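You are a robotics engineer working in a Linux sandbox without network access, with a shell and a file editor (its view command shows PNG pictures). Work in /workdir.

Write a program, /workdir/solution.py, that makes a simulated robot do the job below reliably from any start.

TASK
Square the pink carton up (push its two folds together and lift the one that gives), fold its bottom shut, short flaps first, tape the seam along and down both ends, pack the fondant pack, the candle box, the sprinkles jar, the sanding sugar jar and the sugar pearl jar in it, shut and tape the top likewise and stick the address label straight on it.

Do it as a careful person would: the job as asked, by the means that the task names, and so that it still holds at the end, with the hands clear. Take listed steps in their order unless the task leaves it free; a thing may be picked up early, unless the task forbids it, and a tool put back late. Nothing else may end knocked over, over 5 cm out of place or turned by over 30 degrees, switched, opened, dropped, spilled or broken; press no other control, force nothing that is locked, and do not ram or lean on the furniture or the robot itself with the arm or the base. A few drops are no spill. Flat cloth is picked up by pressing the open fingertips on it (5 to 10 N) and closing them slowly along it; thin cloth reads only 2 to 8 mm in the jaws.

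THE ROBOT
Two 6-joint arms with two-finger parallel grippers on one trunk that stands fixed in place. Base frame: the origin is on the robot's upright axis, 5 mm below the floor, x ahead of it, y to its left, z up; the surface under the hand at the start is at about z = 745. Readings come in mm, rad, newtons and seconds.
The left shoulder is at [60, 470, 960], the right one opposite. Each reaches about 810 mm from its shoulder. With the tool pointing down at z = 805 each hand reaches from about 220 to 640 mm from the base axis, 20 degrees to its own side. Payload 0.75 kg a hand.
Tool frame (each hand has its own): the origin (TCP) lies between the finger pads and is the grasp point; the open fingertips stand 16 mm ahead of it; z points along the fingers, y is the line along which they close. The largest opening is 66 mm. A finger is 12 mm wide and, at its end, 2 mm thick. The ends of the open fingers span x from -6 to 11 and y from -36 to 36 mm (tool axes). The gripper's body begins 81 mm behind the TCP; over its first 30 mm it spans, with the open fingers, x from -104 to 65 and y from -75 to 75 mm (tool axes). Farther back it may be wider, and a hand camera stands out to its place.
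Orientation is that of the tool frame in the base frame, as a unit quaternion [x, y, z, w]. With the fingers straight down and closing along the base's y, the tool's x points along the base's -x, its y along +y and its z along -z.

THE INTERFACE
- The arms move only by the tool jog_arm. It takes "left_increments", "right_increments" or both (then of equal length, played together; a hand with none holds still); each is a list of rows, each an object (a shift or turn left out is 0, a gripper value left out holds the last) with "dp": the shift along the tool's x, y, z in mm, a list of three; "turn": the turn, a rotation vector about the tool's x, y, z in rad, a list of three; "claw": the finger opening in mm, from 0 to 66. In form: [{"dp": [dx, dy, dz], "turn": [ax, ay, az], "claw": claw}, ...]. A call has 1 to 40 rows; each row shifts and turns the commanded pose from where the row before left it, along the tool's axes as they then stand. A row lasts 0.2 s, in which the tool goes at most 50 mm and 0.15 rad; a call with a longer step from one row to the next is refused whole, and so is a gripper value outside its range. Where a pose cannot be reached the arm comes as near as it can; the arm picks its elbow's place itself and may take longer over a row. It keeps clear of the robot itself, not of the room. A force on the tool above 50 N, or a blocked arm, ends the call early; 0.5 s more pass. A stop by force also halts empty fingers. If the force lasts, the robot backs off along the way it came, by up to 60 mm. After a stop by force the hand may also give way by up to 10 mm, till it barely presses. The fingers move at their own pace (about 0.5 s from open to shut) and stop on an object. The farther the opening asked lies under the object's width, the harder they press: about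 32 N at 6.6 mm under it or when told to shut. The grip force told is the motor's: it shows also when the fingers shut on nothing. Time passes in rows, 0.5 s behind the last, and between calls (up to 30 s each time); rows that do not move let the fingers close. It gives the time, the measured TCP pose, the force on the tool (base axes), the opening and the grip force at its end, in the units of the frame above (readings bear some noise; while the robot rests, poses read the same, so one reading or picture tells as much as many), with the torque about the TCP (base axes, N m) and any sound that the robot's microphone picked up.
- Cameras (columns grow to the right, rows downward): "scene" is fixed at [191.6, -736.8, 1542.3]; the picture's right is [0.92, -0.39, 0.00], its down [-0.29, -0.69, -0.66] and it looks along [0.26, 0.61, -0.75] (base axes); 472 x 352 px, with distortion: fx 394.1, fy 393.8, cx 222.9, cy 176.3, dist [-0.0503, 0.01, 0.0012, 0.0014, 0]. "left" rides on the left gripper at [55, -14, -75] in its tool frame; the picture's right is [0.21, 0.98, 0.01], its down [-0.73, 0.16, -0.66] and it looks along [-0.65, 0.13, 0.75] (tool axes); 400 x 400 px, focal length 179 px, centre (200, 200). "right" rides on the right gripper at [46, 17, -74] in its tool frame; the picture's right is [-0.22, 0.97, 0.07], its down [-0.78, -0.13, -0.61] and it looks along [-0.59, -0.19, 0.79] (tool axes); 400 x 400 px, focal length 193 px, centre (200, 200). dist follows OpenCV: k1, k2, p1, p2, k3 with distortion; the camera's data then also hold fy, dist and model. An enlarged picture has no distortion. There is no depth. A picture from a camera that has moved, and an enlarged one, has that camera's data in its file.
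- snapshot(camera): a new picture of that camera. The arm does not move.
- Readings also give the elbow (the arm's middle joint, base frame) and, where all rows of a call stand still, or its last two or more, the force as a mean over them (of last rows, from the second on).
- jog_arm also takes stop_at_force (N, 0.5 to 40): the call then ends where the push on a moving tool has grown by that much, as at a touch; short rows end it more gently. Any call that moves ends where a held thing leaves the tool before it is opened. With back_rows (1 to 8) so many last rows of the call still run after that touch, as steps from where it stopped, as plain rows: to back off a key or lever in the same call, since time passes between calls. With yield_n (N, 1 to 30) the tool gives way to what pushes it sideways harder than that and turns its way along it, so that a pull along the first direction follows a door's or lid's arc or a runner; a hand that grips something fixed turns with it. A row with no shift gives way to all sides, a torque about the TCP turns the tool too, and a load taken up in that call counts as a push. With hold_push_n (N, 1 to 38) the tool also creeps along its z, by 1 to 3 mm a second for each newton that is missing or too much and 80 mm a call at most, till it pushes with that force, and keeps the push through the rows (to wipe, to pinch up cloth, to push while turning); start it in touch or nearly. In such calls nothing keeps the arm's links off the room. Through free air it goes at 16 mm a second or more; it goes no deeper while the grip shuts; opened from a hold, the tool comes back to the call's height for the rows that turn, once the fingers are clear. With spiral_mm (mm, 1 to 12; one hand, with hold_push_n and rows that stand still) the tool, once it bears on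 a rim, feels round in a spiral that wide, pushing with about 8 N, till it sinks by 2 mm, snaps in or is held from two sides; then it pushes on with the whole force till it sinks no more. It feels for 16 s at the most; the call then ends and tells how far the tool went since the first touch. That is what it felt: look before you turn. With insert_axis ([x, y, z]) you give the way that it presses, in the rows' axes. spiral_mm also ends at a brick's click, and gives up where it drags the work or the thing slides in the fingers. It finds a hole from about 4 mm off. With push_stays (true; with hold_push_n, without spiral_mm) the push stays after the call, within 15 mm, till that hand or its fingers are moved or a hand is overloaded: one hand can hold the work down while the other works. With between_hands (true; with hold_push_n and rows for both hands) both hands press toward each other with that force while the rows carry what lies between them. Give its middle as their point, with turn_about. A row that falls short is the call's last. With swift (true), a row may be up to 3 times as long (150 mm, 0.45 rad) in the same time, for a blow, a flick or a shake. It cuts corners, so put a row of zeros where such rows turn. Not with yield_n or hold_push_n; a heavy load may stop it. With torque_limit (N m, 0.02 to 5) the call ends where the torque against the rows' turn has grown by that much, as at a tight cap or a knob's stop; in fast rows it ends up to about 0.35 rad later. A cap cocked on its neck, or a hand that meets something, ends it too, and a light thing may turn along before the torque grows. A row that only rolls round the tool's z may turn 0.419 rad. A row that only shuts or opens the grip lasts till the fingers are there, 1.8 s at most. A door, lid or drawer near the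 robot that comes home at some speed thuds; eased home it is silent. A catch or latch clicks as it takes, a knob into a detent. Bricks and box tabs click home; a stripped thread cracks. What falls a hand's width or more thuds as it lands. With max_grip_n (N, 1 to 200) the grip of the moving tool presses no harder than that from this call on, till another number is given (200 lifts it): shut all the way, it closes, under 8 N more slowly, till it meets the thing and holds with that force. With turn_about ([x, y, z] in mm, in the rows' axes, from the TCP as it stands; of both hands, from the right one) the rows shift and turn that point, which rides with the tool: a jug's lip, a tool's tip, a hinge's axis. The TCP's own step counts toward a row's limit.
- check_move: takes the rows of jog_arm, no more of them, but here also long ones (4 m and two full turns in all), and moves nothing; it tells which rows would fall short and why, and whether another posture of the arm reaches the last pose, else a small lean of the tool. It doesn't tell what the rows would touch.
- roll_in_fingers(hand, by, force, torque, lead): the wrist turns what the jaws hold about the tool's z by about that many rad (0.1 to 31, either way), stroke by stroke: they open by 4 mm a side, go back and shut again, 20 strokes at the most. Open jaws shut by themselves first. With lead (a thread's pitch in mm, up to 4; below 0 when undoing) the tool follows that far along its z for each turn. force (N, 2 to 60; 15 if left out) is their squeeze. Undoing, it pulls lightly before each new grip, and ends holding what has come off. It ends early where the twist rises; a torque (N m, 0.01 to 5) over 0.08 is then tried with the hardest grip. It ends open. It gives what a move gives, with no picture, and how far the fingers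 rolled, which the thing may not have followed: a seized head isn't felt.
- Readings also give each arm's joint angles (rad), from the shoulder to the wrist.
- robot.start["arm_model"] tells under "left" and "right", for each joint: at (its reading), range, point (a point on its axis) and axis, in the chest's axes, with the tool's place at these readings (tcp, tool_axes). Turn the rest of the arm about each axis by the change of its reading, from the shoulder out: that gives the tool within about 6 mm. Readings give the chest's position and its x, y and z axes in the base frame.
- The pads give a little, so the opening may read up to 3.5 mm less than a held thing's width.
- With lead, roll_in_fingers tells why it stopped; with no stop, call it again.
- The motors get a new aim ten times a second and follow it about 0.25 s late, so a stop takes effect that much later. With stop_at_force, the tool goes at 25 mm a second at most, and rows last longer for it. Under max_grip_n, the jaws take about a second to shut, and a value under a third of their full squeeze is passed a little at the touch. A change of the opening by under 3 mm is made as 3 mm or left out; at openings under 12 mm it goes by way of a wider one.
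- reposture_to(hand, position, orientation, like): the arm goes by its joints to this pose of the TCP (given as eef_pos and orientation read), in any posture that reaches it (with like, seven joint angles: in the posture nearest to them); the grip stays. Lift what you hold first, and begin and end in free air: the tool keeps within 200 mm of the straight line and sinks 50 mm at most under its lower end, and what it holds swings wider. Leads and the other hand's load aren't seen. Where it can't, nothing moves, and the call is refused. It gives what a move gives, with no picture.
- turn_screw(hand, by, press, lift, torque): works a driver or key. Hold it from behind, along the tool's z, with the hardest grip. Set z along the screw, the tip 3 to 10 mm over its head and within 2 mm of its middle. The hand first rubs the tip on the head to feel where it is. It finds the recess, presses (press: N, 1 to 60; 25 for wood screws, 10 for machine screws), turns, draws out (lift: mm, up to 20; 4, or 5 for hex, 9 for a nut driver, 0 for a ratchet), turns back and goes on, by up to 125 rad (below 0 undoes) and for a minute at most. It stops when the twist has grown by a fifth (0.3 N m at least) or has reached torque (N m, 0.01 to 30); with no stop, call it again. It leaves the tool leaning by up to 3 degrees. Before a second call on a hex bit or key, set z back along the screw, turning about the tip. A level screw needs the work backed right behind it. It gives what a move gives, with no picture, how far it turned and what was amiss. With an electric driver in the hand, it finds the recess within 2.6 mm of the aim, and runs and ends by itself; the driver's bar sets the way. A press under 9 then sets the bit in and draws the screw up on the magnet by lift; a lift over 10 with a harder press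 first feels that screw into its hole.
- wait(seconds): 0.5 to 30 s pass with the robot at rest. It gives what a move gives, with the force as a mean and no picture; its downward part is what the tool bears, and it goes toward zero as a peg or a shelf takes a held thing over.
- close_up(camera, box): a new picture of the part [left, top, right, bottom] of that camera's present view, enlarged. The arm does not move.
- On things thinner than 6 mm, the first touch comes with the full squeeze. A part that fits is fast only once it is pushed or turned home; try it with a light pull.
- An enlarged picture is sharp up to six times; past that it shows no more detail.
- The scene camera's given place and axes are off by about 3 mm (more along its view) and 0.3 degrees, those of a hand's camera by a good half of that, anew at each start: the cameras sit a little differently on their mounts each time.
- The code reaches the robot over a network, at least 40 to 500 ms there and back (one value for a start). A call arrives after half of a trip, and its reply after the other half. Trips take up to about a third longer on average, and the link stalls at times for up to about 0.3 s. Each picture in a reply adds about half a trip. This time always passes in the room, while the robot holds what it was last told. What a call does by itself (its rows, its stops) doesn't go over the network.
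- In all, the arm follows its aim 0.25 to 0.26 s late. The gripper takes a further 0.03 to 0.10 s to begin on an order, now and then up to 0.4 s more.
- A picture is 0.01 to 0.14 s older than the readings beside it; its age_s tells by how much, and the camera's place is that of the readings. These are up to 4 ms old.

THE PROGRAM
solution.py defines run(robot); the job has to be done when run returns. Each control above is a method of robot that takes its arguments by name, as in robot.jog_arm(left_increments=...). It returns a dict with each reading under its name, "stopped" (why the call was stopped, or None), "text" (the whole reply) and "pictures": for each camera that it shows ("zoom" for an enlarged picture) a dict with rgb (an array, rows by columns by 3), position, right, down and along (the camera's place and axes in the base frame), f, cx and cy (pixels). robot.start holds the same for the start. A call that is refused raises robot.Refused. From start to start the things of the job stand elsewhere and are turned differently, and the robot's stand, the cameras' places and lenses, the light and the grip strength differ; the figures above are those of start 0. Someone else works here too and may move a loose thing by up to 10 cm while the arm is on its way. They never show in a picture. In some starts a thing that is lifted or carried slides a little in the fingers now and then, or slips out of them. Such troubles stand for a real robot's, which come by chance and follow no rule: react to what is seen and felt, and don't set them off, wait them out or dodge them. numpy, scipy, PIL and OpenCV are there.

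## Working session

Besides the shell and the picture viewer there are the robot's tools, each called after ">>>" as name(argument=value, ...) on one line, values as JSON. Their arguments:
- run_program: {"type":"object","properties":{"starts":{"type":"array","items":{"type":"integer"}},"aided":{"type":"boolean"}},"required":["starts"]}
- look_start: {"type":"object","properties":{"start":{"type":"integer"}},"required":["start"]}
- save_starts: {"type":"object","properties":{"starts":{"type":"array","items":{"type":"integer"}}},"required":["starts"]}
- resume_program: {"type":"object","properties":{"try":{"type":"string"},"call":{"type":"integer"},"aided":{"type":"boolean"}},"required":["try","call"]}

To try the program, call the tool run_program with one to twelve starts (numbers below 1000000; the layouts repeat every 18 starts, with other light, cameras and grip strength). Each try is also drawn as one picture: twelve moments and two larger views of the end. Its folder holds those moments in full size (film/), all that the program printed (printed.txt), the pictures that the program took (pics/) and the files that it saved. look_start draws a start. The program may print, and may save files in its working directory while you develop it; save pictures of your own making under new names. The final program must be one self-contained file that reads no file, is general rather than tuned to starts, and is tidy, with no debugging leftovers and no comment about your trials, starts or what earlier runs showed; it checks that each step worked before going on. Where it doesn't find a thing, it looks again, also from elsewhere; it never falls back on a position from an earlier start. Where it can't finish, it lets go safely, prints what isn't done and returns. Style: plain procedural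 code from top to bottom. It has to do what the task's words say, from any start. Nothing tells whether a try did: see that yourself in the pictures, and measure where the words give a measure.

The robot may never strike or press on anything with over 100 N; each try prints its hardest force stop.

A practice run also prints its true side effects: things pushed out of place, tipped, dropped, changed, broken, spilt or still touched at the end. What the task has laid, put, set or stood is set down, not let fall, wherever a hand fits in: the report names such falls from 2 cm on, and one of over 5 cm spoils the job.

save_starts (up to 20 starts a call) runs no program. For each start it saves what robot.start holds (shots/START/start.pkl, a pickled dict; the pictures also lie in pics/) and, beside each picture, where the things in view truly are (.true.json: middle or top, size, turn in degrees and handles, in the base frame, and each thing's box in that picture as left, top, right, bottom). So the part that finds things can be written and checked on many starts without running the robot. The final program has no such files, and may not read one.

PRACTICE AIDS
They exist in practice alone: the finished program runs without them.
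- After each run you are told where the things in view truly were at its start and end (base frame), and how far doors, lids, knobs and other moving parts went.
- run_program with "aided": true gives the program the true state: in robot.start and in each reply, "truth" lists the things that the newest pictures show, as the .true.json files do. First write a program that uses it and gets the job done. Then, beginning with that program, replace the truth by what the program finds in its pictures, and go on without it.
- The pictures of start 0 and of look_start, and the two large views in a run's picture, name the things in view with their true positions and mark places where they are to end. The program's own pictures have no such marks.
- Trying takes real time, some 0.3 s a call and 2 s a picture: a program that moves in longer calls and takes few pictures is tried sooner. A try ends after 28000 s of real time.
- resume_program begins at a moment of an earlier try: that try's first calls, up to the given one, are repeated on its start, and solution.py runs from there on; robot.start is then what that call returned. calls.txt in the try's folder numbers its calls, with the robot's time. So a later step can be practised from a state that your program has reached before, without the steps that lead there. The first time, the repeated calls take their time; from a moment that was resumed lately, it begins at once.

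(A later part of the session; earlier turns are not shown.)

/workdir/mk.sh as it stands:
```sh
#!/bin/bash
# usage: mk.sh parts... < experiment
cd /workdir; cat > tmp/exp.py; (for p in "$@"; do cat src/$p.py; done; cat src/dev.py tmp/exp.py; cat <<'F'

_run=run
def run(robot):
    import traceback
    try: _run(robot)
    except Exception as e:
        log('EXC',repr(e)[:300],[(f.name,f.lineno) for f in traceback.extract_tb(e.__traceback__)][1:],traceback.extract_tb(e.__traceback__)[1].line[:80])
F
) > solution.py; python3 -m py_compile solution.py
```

>>> resume_program(try="118_start11", call=190, aided=true)

```text
start 11: the program ran to its end; ended at 341 s after 10 calls; force stops 0; side effects: order carton back bottom is still touched; order carton front bottom is still touched; order gun is still touched; picture: runs/120_start11/film.png
truly, at the start (base frame, mm): pink carton middle [394.0, -224.0, 737.0], turned -74.0 degrees; fondant pack middle [418.0, 166.0, 751.0], turned -23.0 degrees; pink carton inside top [351.0, -236.0, 813.0], turned -74.0 degrees; candle box middle [319.0, -23.0, 747.0], turned -115.0 degrees; sprinkles jar middle [515.0, -62.0, 767.0], turned 27.0 degrees; sanding sugar jar middle [628.0, -68.0, 767.0], turned 148.0 degrees; sugar pearl jar middle [419.0, -7.0, 767.0], turned 147.0 degrees; address label middle [549.0, 87.0, 810.0], turned -110.0 degrees; pink carton back wall middle [435.0, -368.0, 746.0], turned to 178.0 degrees (shut 90.0, open 0.0); pink carton back bottom flap middle [350.0, -393.0, 746.0], turned to 0.0 degrees (shut 90.0, open 0.0); pink carton right wall middle [445.0, -402.0, 739.0], turned to 2.0 degrees (shut 90.0, open 0.0); pink carton right bottom flap middle [363.0, -425.0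, 739.0], turned to -0.0 degrees (shut 90.0, open 0.0); pink carton back top flap middle [521.0, -344.0, 746.0], turned to 0.0 degrees (shut 90.0, open 0.0); pink carton front bottom flap middle [308.0, -249.0, 737.0], turned to 0.0 degrees (shut 90.0, open 0.0); pink carton left wall middle [384.0, -190.0, 743.0], turned to 2.0 degrees (shut 90.0, open 0.0); label feeder middle [574.0, 78.0, 772.0], turned -110.0 degrees
truly, at the end (base frame, mm): pink carton middle [414.0, -239.0, 861.0], turned -10.0 degrees; fondant pack middle [418.0, 166.0, 751.0], turned -23.0 degrees; pink carton inside top [427.0, -163.0, 906.0], turned -10.0 degrees; candle box middle [545.0, 224.0, 747.0], turned -89.0 degrees; sprinkles jar middle [326.0, 196.0, 767.0], turned 73.0 degrees; sanding sugar jar middle [628.0, -68.0, 767.0], turned 148.0 degrees; sugar pearl jar middle [423.0, 248.0, 767.0], turned 177.0 degrees; address label middle [549.0, 87.0, 810.0], turned -110.0 degrees; pink carton left wall middle [321.0, -144.0, 861.0], turned to 87.5 degrees (shut 90.0, open 0.0); pink carton left bottom flap middle [358.0, -152.0, 908.0], turned to 90.0 degrees (shut 90.0, open 0.0); blue tape gun middle [541.0, -172.0, 1097.0], turned 81.0 degrees; pink carton back bottom flap middle [441.0, -126.0, 912.0], turned to 90.3 degrees (shut 90.0, open 0.0); pink carton front bottom flap middle [421.0, -201.0, 912.0], turned to 90.3 degrees (shut 90.0, open 0.0); pink carton left top flap middle [321.0, -144.0, 776.0], turned to 0.0 degrees (shut 90.0, open 0.0); pink carton back wall middle [447.0, -89.0, 861.0], turned to 92.5 degrees (shut 90.0, open 0.0); pink carton back top flap middle [447.0, -92.0, 773.0], turned to 4.5 degrees (shut 90.0, open 0.0)
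truly, parts that move: pink carton back wall turns from 90 (shut) to 0 (open) degrees: 178 at the start, 45 to 178 on the way, 92.5 at the end; pink carton back bottom flap turns from 90 (shut) to 0 (open) degrees: 0 at the start, -0.4 to 90.3 on the way, 90.3 at the end; pink carton right wall turns from 90 (shut) to 0 (open) degrees: 2 at the start, 2 to 135 on the way, 87.5 at the end; pink carton right bottom flap turns from 90 (shut) to 0 (open) degrees: -0 at the start, -0 to 155.5 on the way, 90.2 at the end; pink carton back top flap turns from 90 (shut) to 0 (open) degrees: 0 at the start, -0.1 to 6.9 on the way, 4.5 at the end; pink carton front bottom flap turns from 90 (shut) to 0 (open) degrees: 0 at the start, -1.4 to 90.3 on the way, 90.3 at the end; pink carton left wall turns from 90 (shut) to 0 (open) degrees: 2 at the start, 2 to 135 on the way, 87.5 at the end; pink carton left bottom flap turns from 90 (shut) to 0 (open) degrees: 0 at the start, 0 to 105.1 on the way, 90 at the end
```

>>> resume_program(try="118_start12", call=161, aided=true)

```text
start 12: the program ran to its end; ended at 274 s after 10 calls; force stops 0; side effects: order carton back bottom is still touched; order carton front bottom is still touched; order gun is still touched; picture: runs/121_start12/film.png
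truly, at the start (base frame, mm): fondant pack middle [287.0, 55.0, 759.0], turned -98.0 degrees; pink carton inside top [417.0, -257.0, 821.0], turned 12.0 degrees; candle box middle [417.0, 138.0, 754.0], turned 78.0 degrees; sprinkles jar middle [345.0, 232.0, 776.0], turned -41.0 degrees; sanding sugar jar middle [465.0, 9.0, 776.0], turned -91.0 degrees; sugar pearl jar middle [488.0, 251.0, 776.0], turned 85.0 degrees; address label middle [573.0, 36.0, 817.0], turned -93.0 degrees; pink carton left wall middle [373.0, -221.0, 750.0], turned to 2.0 degrees (shut 90.0, open 0.0); pink carton left top flap middle [356.0, -138.0, 750.0], turned to 0.0 degrees (shut 90.0, open 0.0); pink carton left bottom flap middle [391.0, -304.0, 750.0], turned to 0.0 degrees (shut 90.0, open 0.0); pink carton front top flap middle [389.0, -127.0, 744.0], turned to 0.0 degrees (shut 90.0, open 0.0); pink carton front bottom flap middle [426.0, -301.0, 744.0], turned to 0.0 degrees (shut 90.0, open 0.0); label feeder middle [599.0, 35.0, 780.0], turned -93.0 degrees; pink carton back top flap middle [536.0, -96.0, 753.0], turned to 0.0 degrees (shut 90.0, open 0.0); pink carton back wall middle [554.0, -183.0, 753.0], turned to 178.0 degrees (shut 90.0, open 0.0); pink carton back bottom flap middle [572.0, -270.0, 753.0], turned to 0.0 degrees (shut 90.0, open 0.0)
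truly, at the end (base frame, mm): pink carton middle [403.0, -230.0, 869.0], turned -9.0 degrees; fondant pack middle [287.0, 55.0, 759.0], turned -98.0 degrees; pink carton inside top [416.0, -155.0, 913.0], turned -9.0 degrees; candle box middle [417.0, 138.0, 754.0], turned 78.0 degrees; sprinkles jar middle [345.0, 232.0, 776.0], turned -41.0 degrees; sanding sugar jar middle [340.0, 150.0, 776.0], turned -137.0 degrees; sugar pearl jar middle [488.0, 251.0, 776.0], turned 85.0 degrees; address label middle [573.0, 36.0, 817.0], turned -93.0 degrees; pink carton left wall middle [304.0, -137.0, 869.0], turned to 90.8 degrees (shut 90.0, open 0.0); pink carton left bottom flap middle [342.0, -142.0, 915.0], turned to 90.0 degrees (shut 90.0, open 0.0); blue tape gun middle [524.0, -172.0, 1106.0], turned -96.0 degrees; pink carton back bottom flap middle [420.0, -116.0, 919.0], turned to 90.3 degrees (shut 90.0, open 0.0); pink carton left top flap middle [304.0, -137.0, 784.0], turned to -0.0 degrees (shut 90.0, open 0.0); pink carton back wall middle [426.0, -78.0, 869.0], turned to 89.2 degrees (shut 90.0, open 0.0); pink carton front bottom flap middle [410.0, -193.0, 919.0], turned to 89.7 degrees (shut 90.0, open 0.0); pink carton back top flap middle [426.0, -78.0, 780.0], turned to 0.2 degrees (shut 90.0, open 0.0)
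truly, parts that move: pink carton left wall turns from 90 (shut) to 0 (open) degrees: 2 at the start, 2 to 135 on the way, 90.8 at the end; pink carton left top flap turns from 90 (shut) to 0 (open) degrees: 0 at the start, 0 to 0 on the way, -0 at the end; pink carton left bottom flap turns from 90 (shut) to 0 (open) degrees: 0 at the start, -0.3 to 104.2 on the way, 90 at the end; pink carton front top flap turns from 90 (shut) to 0 (open) degrees: 0 at the start, -0.7 to 1.4 on the way, -0.4 at the end; pink carton front bottom flap turns from 90 (shut) to 0 (open) degrees: 0 at the start, -1.5 to 90.3 on the way, 89.7 at the end; pink carton back top flap turns from 90 (shut) to 0 (open) degrees: 0 at the start, -0.8 to 1.9 on the way, 0.2 at the end; pink carton back wall turns from 90 (shut) to 0 (open) degrees: 178 at the start, 45 to 178 on the way, 89.2 at the end; pink carton back bottom flap turns from 90 (shut) to 0 (open) degrees: 0 at the start, -1 to 90.3 on the way, 90.3 at the end
```

```bash
cd /workdir && ls && wc -c src/*.py && cat all.sh && cat tmp/whole.py
```

```text
__pycache__
all.sh
dry.py
dryall.sh
ed.py
lg.sh
lgs.sh
mk.sh
mont.py
pics
pp.py
rec.py
runs
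shots
show.sh
solution.py
src
start0
tmp
tools.py
tp.sh
vt.py
 15478 src/base.py
  7256 src/base_old.py
  4444 src/carton.py
  9880 src/dev.py
   865 src/dev0.py
 11645 src/flaps.py
  1456 src/flip.py
  9288 src/goods.py
  2817 src/label.py
  9627 src/open.py
  2389 src/room.py
  7924 src/see.py
  5291 src/survey.py
  6741 src/tape.py
  8518 src/things.py
103619 total
#!/bin/bash
(cat /workdir/tmp/whole.py; cat) | /workdir/mk.sh base room see survey things carton goods flaps open tape flip label
def shut_and_tape(k):
    shut_end()
def taping(k):
    box=carton_box(); take_gun(); roll_tape(box); stand_back(['left']); return_gun(); stand_back(['right']); peek(S['work']+S['height']*UP,200); mark(k+'taped')
def s_survey(): survey(); gauge(); stand_back()
def s_open():
    if not square_up(): raise Failed('not square')
STEPS=[('survey',s_survey),('square',open_carton),('stood',stand_on_end),('set',set_carton),('bshut',lambda:shut_and_tape('b')),('btape',lambda:taping('b')),
 ('flip',turn_over),('set2',set_carton),('splay',open_top),('pack',pack),('erect',erect),('tshut',lambda:shut_and_tape('t')),('ttape',lambda:taping('t')),('label',stick_label)]
def steps(first=None,last=None):
    N=[s[0] for s in STEPS]
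    for k,f in STEPS[N.index(first) if first else 0:N.index(last)+1 if last else None]: S['step']=k; f(); mark(k)
def tried(first=None,last=None):
    import traceback
    try: steps(first,last); log('END ok')
    except Exception as e:
        log('END',S['step'],repr(e)[:200],[(f.name,f.lineno) for f in traceback.extract_tb(e.__traceback__)][2:7]); peek(S['work']+60*UP,330)
```

```bash
cd /workdir && cat src/base.py
```

```text
import re

import cv2
import numpy as np
from scipy.optimize import least_squares
from scipy.spatial.transform import Rotation

HANDS = ("left", "right")
SIDE = {"left": 1.0, "right": -1.0}
UP = np.array([0.0, 0.0, 1.0])
TIP = 16.0              # the fingertips stand this far ahead of the TCP

S = {}                  # what is known so far: the robot, its last reading, the commanded poses, the things


class Failed(Exception):
    """A step did not work and could not be put right."""


class Stopped(Failed):
    """The robot ended a move early."""


# ---------------------------------------------------------------- geometry

def vec(*v):
    return np.array(v, float)


def unit(v):
    return np.asarray(v, float) / np.linalg.norm(v)


def heading(deg):
    return vec(np.cos(np.radians(deg)), np.sin(np.radians(deg)), 0)


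def bearing(v):
    return np.degrees(np.arctan2(v[1], v[0]))


def wrap(deg, period=360.0):
    return (deg + period / 2) % period - period / 2


def spin(axis, deg):
    return Rotation.from_rotvec(unit(axis) * np.radians(deg)).as_matrix()


def rotvec(R):
    return Rotation.from_matrix(R).as_rotvec()


def rotmat(v):
    return Rotation.from_rotvec(v).as_matrix()


def aim(z, y=None, x=None):
    """Tool axes with the fingers along z, and the tool's y or x as near as can be to the one given."""
    z = unit(z)
    y = unit(np.cross(z, x)) if y is None else unit(y - z * np.dot(y, z))
    return np.column_stack([np.cross(y, z), y, z])


# ---------------------------------------------------------------- the arms

UPPER_ARM, FOREARM, HAND = 305.85, 300.0, 199.7
ELBOW_SET = np.arctan2(59.55, 300.0)
LOW = vec(-3.054, -1.815, 0.035, -3.054, -1.832, -3.054)
HIGH = vec(3.054, 1.221, 3.106, 3.054, 2.199, 3.054)
STIFFNESS = vec(50, 230, 230, 65, 45, 10)       # of the joints, N m for each radian
FRICTION = vec(4, 12, 12, 4, 3, 8) / 1000       # so many radians a joint stays behind its motor's aim
SAG = vec(15, 30, 35, 60, 60, 60) / 1000        # and at most so many it gives way under the weight
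LONGEST_LEAD = 75.0     # the robot drops a command that lies farther than this from the tool
STATE = ("aim", "lead", "push", "sense")
MIRROR = np.diag([1.0, -1.0, 1.0])
TOOL_AT_ZERO = np.array([[0.0, 0, 1], [0, 1, 0], [-1, 0, 0]])


def about(i, rad):
    c, s = np.cos(rad), np.sin(rad)
    R = np.eye(3)
    j, k = (i + 1) % 3, (i + 2) % 3
    R[j, j], R[j, k], R[k, j], R[k, k] = c, -s, s, c
    return R


def arm_points(hand, q):
    """Elbow, wrist, TCP and tool axes at the six joint angles q."""
    R = about(2, q[0]) @ about(1, q[1])
    elbow = vec(60, -470, 960) + R @ vec(59.55, 0, 300)
    R = R @ about(1, q[2] - np.pi / 2)
    wrist = elbow + FOREARM * R[:, 0]
    R = R @ about(0, q[3]) @ about(1, q[4]) @ about(0, q[5])
    M = MIRROR if hand == "left" else np.eye(3)
    return *(np.array([elbow, wrist, wrist + HAND * R[:, 0]]) @ M + S["base"][hand]), M @ R @ TOOL_AT_ZERO @ M


def joints_for(hand, p, R, near):
    """The joint angles nearest to `near` for a pose, whatever their range; None beyond the arm's length."""
    p = p - S["base"][hand]
    if hand == "left":
        p, R = MIRROR @ p, MIRROR @ R @ MIRROR
    w = p - HAND * R[:, 2] - vec(60, -470, 960)
    out, far = np.hypot(w[0], w[1]), np.linalg.norm(w)
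    if not 120 < far < UPPER_ARM + FOREARM - 1:
        return None
    lift = np.arccos((UPPER_ARM ** 2 + far ** 2 - FOREARM ** 2) / (2 * UPPER_ARM * far))
    bend = np.arccos((far ** 2 - UPPER_ARM ** 2 - FOREARM ** 2) / (2 * UPPER_ARM * FOREARM))
    q = [np.arctan2(w[1], w[0]), np.arctan2(out, w[2]) - lift - ELBOW_SET, bend + ELBOW_SET]
    W = (about(2, q[0]) @ about(1, q[1] + q[2] - np.pi / 2)).T @ R @ TOOL_AT_ZERO.T
    ways = []
    for s in (1, -1):
        way = vec(*q, np.arctan2(s * W[1, 0], -s * W[2, 0]), s * np.arccos(np.clip(W[0, 0], -1, 1)),
                  np.arctan2(s * W[0, 1], s * W[0, 2]))
        ways.append(near + wrap(way - near, 2 * np.pi))
    return min(ways, key=lambda way: np.abs(way - near).sum())


def joint_room(q):
    return -1.0 if q is None else min((q - LOW).min(), (HIGH - q).min())


def jacobian(hand, q):
    """Metres and radians at the TCP for each radian of each joint."""
    p, R = arm_points(hand, q)[2:]
    columns = []
    for nudge in 1e-5 * np.eye(6):
        p1, R1 = arm_points(hand, q + nudge)[2:]
        columns.append(np.r_[(p1 - p) / 1000, rotvec(R1 @ R.T)] / 1e-5)
    return np.column_stack(columns)


def read_pose(hand):
    r = S["reading"]
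    return r[hand + "_eef_pos"] + S["base"][hand], Rotation.from_quat(r[hand + "_orientation"]).as_matrix()


def joints(hand):
    """The true joint angles: those read, put right by the offsets found in the calibration."""
    q = np.delete(np.array(S["reading"][hand + "_joint angles"], float), 2)
    finer = joints_for(hand, *read_pose(hand), q)
    return (q if finer is None or np.abs(finer - q).max() > 0.03 else finer) + S["offset"][hand]


def pose(hand):
    return arm_points(hand, joints(hand))[2:]


def force(hand):
    return np.array(S["reading"][hand + "_wrist_force"], float)


def moment(hand):
    return np.array(S["reading"][hand + "_moment"], float)


def opening(hand):
    return S["reading"][hand + "_gripper_width"]


def aimed(hand):
    return arm_points(hand, S["aim"][hand])[2:]


def way(p=None, R=None, claw=None, push=None, q=None):
    """A way point: reached along a line, or with all joints turning evenly if they are given.

    `push` is the force that the hand is to press with there, with or without a torque about the TCP."""
    return dict(p=p, R=R, claw=claw, push=None if push is None else np.r_[push, 0, 0, 0][:6], q=q)


def lowest(hand, q):
    return hand_points(*arm_points(hand, q)[2:], 66)[:, 2].min()


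def leg(hand, q0, point, speed, turn, rows=None):
    """The joint angles from q0 to a way point, one row apart; on a way by the joints the hand is kept from dipping."""
    p0, R0 = arm_points(hand, q0)[2:]
    if point["q"] is not None:
        change = point["q"] - q0
        rates = [jacobian(hand, q0 + t * change) @ change for t in np.linspace(0, 1, 5)]
        need = max(max(np.linalg.norm(r[:3]) * 5000 / speed, np.linalg.norm(r[3:]) / turn) for r in rates)
        rows = rows or int(max(need, np.abs(change).max() / 0.2)) + 1
        steps, floor = [q0 + change * k / rows for k in range(1, rows + 1)], min(lowest(hand, q0), lowest(hand, point["q"]))
        for q in steps:
            p = arm_points(hand, q)[2]
            q[1] -= max(floor - 3 - lowest(hand, q), 0) / np.hypot(p[0] - 60, p[1] - 470 * SIDE[hand])
        return steps
    shift = np.zeros(3) if point["p"] is None else point["p"] - p0
    twist = np.zeros(3) if point["R"] is None else rotvec(R0.T @ point["R"])
    rows = rows or int(max(np.linalg.norm(shift) * 5 / speed, np.linalg.norm(twist) / turn)) + 1
    out = [q0]
    for k in range(1, rows + 1):
        out.append(joints_for(hand, p0 + shift * k / rows, R0 @ rotmat(twist * k / rows), out[-1]))
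        if joint_room(out[-1]) < 0:
            raise Failed(f"the {hand} arm does not reach {np.round(p0 + shift * k / rows)}")
    return out[1:]


def ordered(hand, q, lead):
    """The pose to command so that the motors aim `lead` beyond the true joint angles q."""
    return arm_points(hand, np.clip(q + lead - S["offset"][hand], LOW + 0.01, HIGH - 0.01))[2:]


def lead_for(hand, q, push):
    """How far the motors must aim beyond the joint angles q for the hand to press with that force and torque."""
    J = jacobian(hand, q)
    lead = J.T @ push / STIFFNESS
    return lead / max(1.0, 1000 * np.linalg.norm(J[:3] @ lead) / (0.7 * LONGEST_LEAD))


def strain(hand):
    return np.linalg.norm(S["command"][hand][0] - read_pose(hand)[0])


def state_of(hand):
    return np.array([S[key][hand] for key in STATE])


def plan_rows(paths, speed, turn):
    """For each hand its rows, the hands in time with each other.

    A row holds the joint angles, the motors' lead, the part of it that is a push, the way that each joint last
    turned (its friction acts against that), and the opening."""
    plan = {hand: [(state_of(hand), None)] for hand in paths}
    for i in range(max(len(path) for path in paths.values())):
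        points = {hand: path[min(i, len(path) - 1)] for hand, path in paths.items()}
        rows = max(len(leg(hand, plan[hand][-1][0][0], point, speed, turn)) for hand, point in points.items())
        for hand, point in points.items():
            q0, _, push0, sense = plan[hand][-1][0]
            steps = leg(hand, q0, point, speed, turn, rows)
            push1 = 0 if point["push"] is None else lead_for(hand, steps[-1], point["push"])
            for k, (before, q) in enumerate(zip([q0] + steps, steps)):
                sense = np.clip(sense + (q - before) / 0.003, -1, 1)
                push = push0 + (push1 - push0) * (k + 1) / rows
                plan[hand].append((np.array([q, S["trim"][hand] + FRICTION * sense + push, push, sense]), point["claw"]))
    return {hand: rows[1:] for hand, rows in plan.items()}


def short_rows(plan):
    """The same plan, with rows that are too long for the robot split up."""
    fine, last = {hand: [] for hand in plan}, {hand: state_of(hand) for hand in plan}
    for rows in zip(*plan.values()):
        parts = 1
        for hand, (state, _) in zip(plan, rows):
            (p0, R0), (p1, R1) = ordered(hand, *last[hand][:2]), ordered(hand, *state[:2])
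            parts = max(parts, 1 + int(max(np.linalg.norm(p1 - p0) / 45, np.linalg.norm(rotvec(R0.T @ R1)) / 0.135,
                                           np.abs(state[0] - last[hand][0]).max() / 0.25)))
        for hand, (state, claw) in zip(plan, rows):
            fine[hand] += [(last[hand] + (state - last[hand]) * (k + 1) / parts, claw) for k in range(parts)]
            last[hand] = state
    return fine


def play(plan, options):
    """Send planned rows to the robot. Gives why they were stopped, or None, and the commanded poses on the way."""
    orders, passed = {}, {}
    for hand, rows in plan.items():
        passed[hand] = [S["command"][hand]] + [ordered(hand, *state[:2]) for state, _ in rows]
        orders[hand + "_increments"] = [
            {"dp": (R0.T @ (p1 - p0)).tolist(), "turn": rotvec(R0.T @ R1).tolist(),
             **({} if claw is None else {"claw": float(claw)})}
            for (p0, R0), (p1, R1), (_, claw) in zip(passed[hand], passed[hand][1:], rows)]
    S["reading"] = S["robot"].jog_arm(**orders, **options)
    S["heard"] += S["reading"].get("heard") or ""
    return S["reading"]["stopped"] or ("out of reach" if "out of reach" in S["reading"]["text"] else None), passed


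def move(left=None, right=None, speed=150, turn=0.12, **options):
    """Take the hands through way points. The move goes on when something that lay between the fingers leaves them."""
    paths = {hand: [path] if isinstance(path, dict) else path for hand, path in zip(HANDS, (left, right)) if path}
    plan, restarts, S["heard"] = plan_rows(paths, speed, turn), 0, ""
    while any(plan.values()):
        plan = short_rows(plan)
        part = {hand: rows[:40] for hand, rows in plan.items()}
        stopped, passed = play(part, options)
        if stopped and "left the tool" in stopped and restarts < 12:
            restarts += 1
            row = re.search(r"row (\d+)", stopped)
            count = len(next(iter(plan.values())))
            done = min(int(row[1]) if row else 40, 40, count - 1)
            plan = {hand: plan.get(hand, [(state_of(hand), None)] * count)[done:] for hand in HANDS}
            for hand in HANDS:
                take_stock(hand)
        elif stopped:
            for hand in part if "row's line" in stopped else HANDS:
                take_stock(hand, passed[hand] if "row's line" in stopped else None)
            raise Stopped("a hand was " + stopped)
        else:
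            for hand, rows in part.items():
                S["command"][hand] = passed[hand][-1]
                for key, value in zip(STATE, rows[-1][0]):
                    S[key][hand] = value
            plan = {hand: rows[40:] for hand, rows in plan.items()}
            for hand in HANDS if max(map(strain, HANDS)) > LONGEST_LEAD else ():
                take_stock(hand)


def travel(left=None, right=None, speed=200, turn=0.12):
    """Move through free air, and learn from where the hands come to rest how much the joints sag there."""
    move(left, right, speed, turn)
    for hand, path in zip(HANDS, (left, right)):
        if path and (np.abs(S["aim"][hand] + S["lead"][hand] - joints(hand)) > SAG + vec(0, 0.025, 0, 0, 0, 0)).any():
            restate(hand)
        if path:
            short = S["aim"][hand] - joints(hand)
            S["trim"][hand] = np.clip(S["trim"][hand] + 0.8 * short, -SAG, SAG)
            S["aim"][hand], S["lead"][hand] = joints(hand), S["lead"][hand] + short


def restate(hand):
    """Give the robot the commanded pose outright: rows only add to it, and it is changed unasked near the robot."""
    p, R = S["command"][hand]
    before = S["aim"][hand] + S["lead"][hand] - joints(hand)
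    try:
        S["reading"] = S["robot"].reposture_to(hand=hand, position=(p - S["base"][hand]).tolist(), like=list(S["reading"][hand + "_joint angles"]),
                                               orientation=Rotation.from_matrix(R).as_quat().tolist())
    except S["robot"].Refused as e:
        log('refused', e)
    log(f"[{S['robot'].n}] restate", hand, (1000 * before).astype(int), (1000 * (S["aim"][hand] + S["lead"][hand] - joints(hand))).astype(int))


def take_stock(hand, line=None):
    """Note where a stop has left the commanded pose: on the rows' line as far as the tool got, or else at the tool."""
    p, R = read_pose(hand)
    places = [] if line else [(p, R)]
    for (p0, R0), (p1, R1) in zip(line, line[1:]) if line else []:
        t = np.clip(np.dot(p - p0, p1 - p0) / max(np.dot(p1 - p0, p1 - p0), 1e-9), 0, 1)
        places.append((p0 + t * (p1 - p0), R0 @ rotmat(t * rotvec(R0.T @ R1))))
    S["command"][hand] = min(places, key=lambda place: np.linalg.norm(place[0] - p))
    q = joints_for(hand, *S["command"][hand], joints(hand) - S["offset"][hand])
    S["aim"][hand] = joints(hand)
    S["lead"][hand] = np.zeros(6) if q is None else q + S["offset"][hand] - joints(hand)
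    S["push"][hand], S["sense"][hand] = np.zeros(6), np.zeros(6)


def course(hand, *path):
    """The joint angles all along a path, begun with the wrist bent its usual way."""
    steps = [joints_for(hand, path[0]["p"], path[0]["R"], vec(0, 0, 1.5, 0, 1.5, 0))]
    if steps[0] is not None and steps[0][4] < 0:
        steps[0] = wrap(steps[0] * vec(1, 1, 1, 1, -1, 1) + np.pi * vec(0, 0, 0, 1, 0, 1), 2 * np.pi)
    if joint_room(steps[0]) < 0:
        raise Failed(f"the {hand} arm does not reach {np.round(path[0]['p'])}")
    for point in path[1:]:
        steps += leg(hand, steps[-1], point, 150, 0.12)
    return np.array(steps)


def posture(hand, *path):
    return course(hand, *path)[0]


def onto(hand, *path):
    """A way point that takes the arm by its joints to the beginning of a path."""
    return way(q=posture(hand, *path), claw=path[0]["claw"])


def begin(robot):
    S.update(robot=robot, reading=robot.start, command={}, base={hand: np.zeros(3) for hand in HANDS})
    for key in STATE + ("trim", "offset"):
        S[key] = {hand: np.zeros(6) for hand in HANDS}
    for hand in HANDS:
        take_stock(hand)
        restate(hand)
```

```bash
cd /workdir && cat src/open.py
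```

```text
# ---------------------------------------------------------------- squaring the carton up

def flat_block(x, y, yaw, margin):
    return block((x, y, S["table"]), spin(UP, yaw), (370 + 2 * margin, 251 + 2 * margin, 200))


def at_left_fold(flat, s, z, pitch=50, ahead=0, down=0):
    """The left fingertips at s along the carton, counted from the middle of its lower long wall."""
    a = heading(flat[2])
    R = aim(slant(a, pitch), x=np.cross(a, UP))
    return way(vec(*flat[:2], S["table"] + z) + (s - 75) * a - TIP * R[:, 2], R, 0, ahead * a - down * UP)


def at_right_fold(flat, s, z, pitch=81, back=0, down=0, finger=-1):
    """The right hand's leading fingertip at s along the carton; `finger` tells which fingertip bears the push."""
    a = heading(flat[2])
    R, push = aim(slant(-a, pitch), x=np.cross(a, UP)), -back * a - down * UP
    return way(vec(*flat[:2], S["table"] + z) + (s - 75) * a - R @ vec(0, -34, TIP), R, 66,
               np.r_[push, np.cross(R @ vec(0, finger * 0.034, 0.016), push)])


def fold_zones(flat):
    """The room that the hands need at the two folds."""
    Q, middle = spin(UP, flat[2]), vec(*flat[:2], S["table"])
    return [block(middle + Q @ vec(-260, 0, 50), Q, (170, 76, 100)), block(middle + Q @ vec(-290, 70, 110), Q, (100, 110, 100)),
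            block(middle + Q @ vec(200, 0, 50), Q, (60, 50, 100))]


def slide_path(goal, bulge):
    change = np.r_[goal[:2] - S["flat"][:2], wrap(goal[2] - S["flat"][2])]
    return [S["flat"] + t * change + np.sin(np.pi * t) * np.r_[bulge, 0] for t in np.linspace(0, 1, 9)]


def best_slide(goals):
    """Of the places for the flat carton the one with most room, and the way to it."""
    fixed = np.vstack([footprint(S["things"][name]) for name in ("gun", "handle", "roller", "label")])
    goods, ways = [footprint(S["things"][name]) for name in GRIP_FORCE], []
    for goal in goals:
        if reaches("left", at_left_fold(goal, -130, 120), at_left_fold(goal, -100, 0), at_left_fold(goal, -100, 0, 41)):
            for bulge in vec((0, 0), (0, -50), (-50, 0), (50, 0), (0, 50), (-40, -40), (0, -100)):
                path = slide_path(goal, bulge)
                zones = [flat_block(*place, 0) for place in path[2:]] + fold_zones(goal)
                room = min(gaps(fixed, zones).min(), gaps(np.vstack([footprint(zone) for zone in zones[:7]]), [S["things"]["leaflet"]]).min())
                merit = (4 * min(room, 15) - 10 * sum(gaps(ring, zones).min() < 5 for ring in goods) - 0.05 * np.linalg.norm(bulge)
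                         - 0.3 * max(4 * abs(path[-1][2] - path[0][2]) - np.linalg.norm(np.diff(path, axis=0)[:, :2], axis=1).sum(), 0) ** 0.9
                         - np.abs(goal - (S["work"][0] + 10, -270, -85)) @ (0.2, 0.05, 0.3))
                ways.append((merit, room, path))
    log('slide', *[np.round(v) for v in max(ways, key=lambda w: w[0])[:2]], np.array(max(ways, key=lambda w: w[0])[2][::4]).round().tolist())
    return max(ways, key=lambda w: w[0])[2]


def slide(path, press):
    """Draw the flat carton along a path, with the right hand's open fingertips pressed on it."""
    def on_carton(x, y, yaw):
        R = aim(0.45 * heading(yaw) - UP, x=heading(yaw))
        return way(vec(x, y, S["table"] + 13) + 33 * heading(yaw) - TIP * R[:, 2], R, 66, -press * UP)

    ways = [on_carton(*place) for place in path + [path[-1] + (0, 0, np.clip(path[-1][2] - path[0][2], -2, 2))]]
    drags = [0.45 * step / (np.linalg.norm(step) + 0.5) for step in np.gradient([point["p"] for point in ways], axis=0)]
    travel(right=[onto("right", raised(ways[0], 110), *ways), raised(ways[0], 20)])
    move(right=[raised(ways[0], 0), ways[0]], speed=50)
    rep('press', 'right')
    move(right=[pushing(point, press * (drag - UP)) for point, drag in zip(ways, drags[:1] + drags)], speed=70, turn=0.06)
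    rep('slid', 'right')
    move(right=[raised(ways[-1], 0)] * 2 + [raised(ways[-1], 110)], speed=70)
    stand_back(["right"])
    S["flat"] = path[-1]


def lay_out():
    """Slide the flat carton to where both hands reach its folds, and take the goods out of the way."""
    goal = best_slide(lattice((S["work"][0] - 30, S["work"][0] + 30, 4), (-320, -160, 9), (-103, -79, 4)))[-1]
    stand = [block(S["work"] + 30 * heading(S["yaw"]), spin(UP, S["yaw"]), (440, 230, 200)), block(S["work"], np.eye(3), (290, 290, 200), True)]
    for _ in range(7):
        path, S["carton blocks"] = best_slide([goal]), [dict(flat_block(*S["flat"], 0), size=vec(370, 251, 24))]
        clear([flat_block(*place, 3) for place in path[2:]] + fold_zones(goal) + stand)
        before = S["flat"]
        see_flat_carton()
        if np.linalg.norm(S["flat"][:2] - goal[:2]) < 14 and abs(wrap(S["flat"][2] - goal[2])) < 6:
            S["carton blocks"] = []
            return
        if np.linalg.norm(S["flat"] - before) < 15:
            slide([place + (S["flat"] - before) * (1 - k / 8) for k, place in enumerate(path)], 12)
            see_flat_carton()
    raise Failed("the flat carton could not be slid into reach")


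def square_up(corner, height):
    """Push the two folds together, lift the one that gives, and bend it well over so that it stays square.

    The carton stands open by `corner` degrees at first; a flat one's edge is met `height` over the table."""
    flat = S["flat"]

    def fold(angle, push=0, pitch=81, down=0, s=0, z=0):
        c, h = 150 * heading(angle)[:2]
        line = push * unit((220 + c, h))
        return at_right_fold(flat, 110 + c + s, h + z - 1, pitch, line[0], line[1] + down, 1 if down else -1)

    def stop(pitch, push=7):
        return at_left_fold(flat, -110, 1, pitch, push, 3)

    travel(left=[onto("left", at_left_fold(flat, -130, 120)), at_left_fold(flat, -130, 20)],
           right=[onto("right", fold(corner, s=30, z=120 - corner)), fold(corner, s=30, z=17)])
    move(left=[at_left_fold(flat, -118, 12), at_left_fold(flat, -116, 1, 50, 0, 2), at_left_fold(flat, -116, 1, 50, 2, 2)], speed=30)
    if corner:
        move(right=[fold(corner, s=20, z=-4), fold(corner, 3)], speed=30)
    else:
        corner = lift_fold(height)
    move(left=[stop(pitch) for pitch in (48, 47, 45, 42, 41)], right=[fold(angle, 6) for angle in np.linspace(corner, 100, 5)], speed=50)
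    rep('100'); peek(vec(*flat[:2], 800), 240)
    move(right=fold(100, 3, 90, 16, 0, -3), speed=60)
    move(left=[at_left_fold(flat, -112, 3, 41), at_left_fold(flat, -122, 25, 42), at_left_fold(flat, -145, 100, 42), at_left_fold(flat, -230, 190, 45)], speed=80)
    move(right=[fold(angle, 0, 90, 14, angle - 100, -3) for angle in (110, 120, 133, 133)], speed=40)
    rep('135'); peek(vec(*flat[:2], 800), 240)
    S["robot"].wait(seconds=2)
    move(right=[fold(angle, 0, 90, 0, 33) for angle in (133, 120, 105, 90)] + [fold(90, 0, 90, 0, 55, 50)], speed=50)
    stand_back()


def lift_fold(height):
    """Squeeze the flat carton ever harder while its right fold is raised, till it gives. Gives how far it is open then."""
    flat = S["flat"]
    for s in (280, 274, 268):
        travel(right=at_right_fold(flat, s, height), speed=30)
    move(right=at_right_fold(flat, 254, height, 81, 2), speed=30)
    log('at', (pose('right')[0] + pose('right')[1] @ vec(0, -34, TIP))[2] - S['table'])
    for push, tilt in ((5, 1.5), (6, 4), (8, 7), (10, 10), (12, 13), (15, 16), (18, 19)):
        c, h = heading(tilt)[:2]
        move(left=[at_left_fold(flat, -116, 1, 50, min(push, 9), 3)] * 2, right=[at_right_fold(flat, 370 * c - 115, 370 * h + height - 6.5, 81, push * c, push * h)] * 2, speed=40)
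        p, R = pose("right")
        span = np.linalg.norm(p + R @ vec(0, -34, TIP) - vec(*flat[:2], S["table"] + 3) + 190 * heading(flat[2]))
        if span < 361:
            break
    log('push', push, round(span)); peek(vec(*flat[:2], 780), 240)
    return max(40, 2.5 * tilt)


def open_carton():
    corner = 0
    for height in (7.8, 5.8, 9.3, 7.8, 4.5):
        if not corner:
            lay_out()
        square_up(corner, height)
        x, y, yaw = S["flat"]
        for corner, back in ((90, 40), (60, 70), (30, 75)):
            S["lying"], found = match_carton(lying_faces, np.r_[(x, y) - back * heading(yaw)[:2], yaw, corner], (12, 12, 5, 12))
            if found:
                break
        corner = S["lying"][3] if found and S["lying"][3] > 12 else 0
        if abs(corner - 90) < 14:
            return
        if corner:
            S["flat"] = S["lying"][:3] + 75 * heading(S["lying"][2])
        else:
            see_flat_carton()
    raise Failed("the carton could not be squared up")


def stand_on_end():
    """Take the squared carton by the upper one of its near flaps and tip it up onto its far ones."""
    x, y, yaw, corner = S["lying"]
    a, b = heading(yaw), heading(yaw + 90)
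    edge, grip = vec(x, y, S["table"] + 3) + 125.5 * b, 151.5 * UP + (150 * heading(corner)[0] - 20) * a - 242.5 * b
    draw = (S["work"] - (15, 65, 0) - edge - 76 * b) * (1, 1, 0)
    ways = [way(edge + spin(a, -t) @ grip + draw * t / 90 + 0.08 * min(t, 70, 4 * (90 - t)) * UP, spin(a, -max(t, 28)) @ aim(b, x=a)) for t in range(0, 91, 10)]
    before = way(ways[0]["p"] - 50 * ways[0]["R"][:, 2], ways[0]["R"], 50)
    travel(right=[onto("right", raised(before, 60), before, *ways), before])
    move(right=[ways[0], way(claw=0), way()], speed=60)
    rep('pinch', 'right')
    move(right=ways + [way()], speed=80)
    rep('tipped', 'right'); peek(S["work"] + 90 * UP, 260)
    move(right=[way(claw=40), way(), raised(ways[-1], 70)], speed=80)
    stand_back(["right"])
    S.update(height=175.5, standing=np.r_[(edge + 76 * b + draw)[:2], yaw], folds=np.zeros(4))
```

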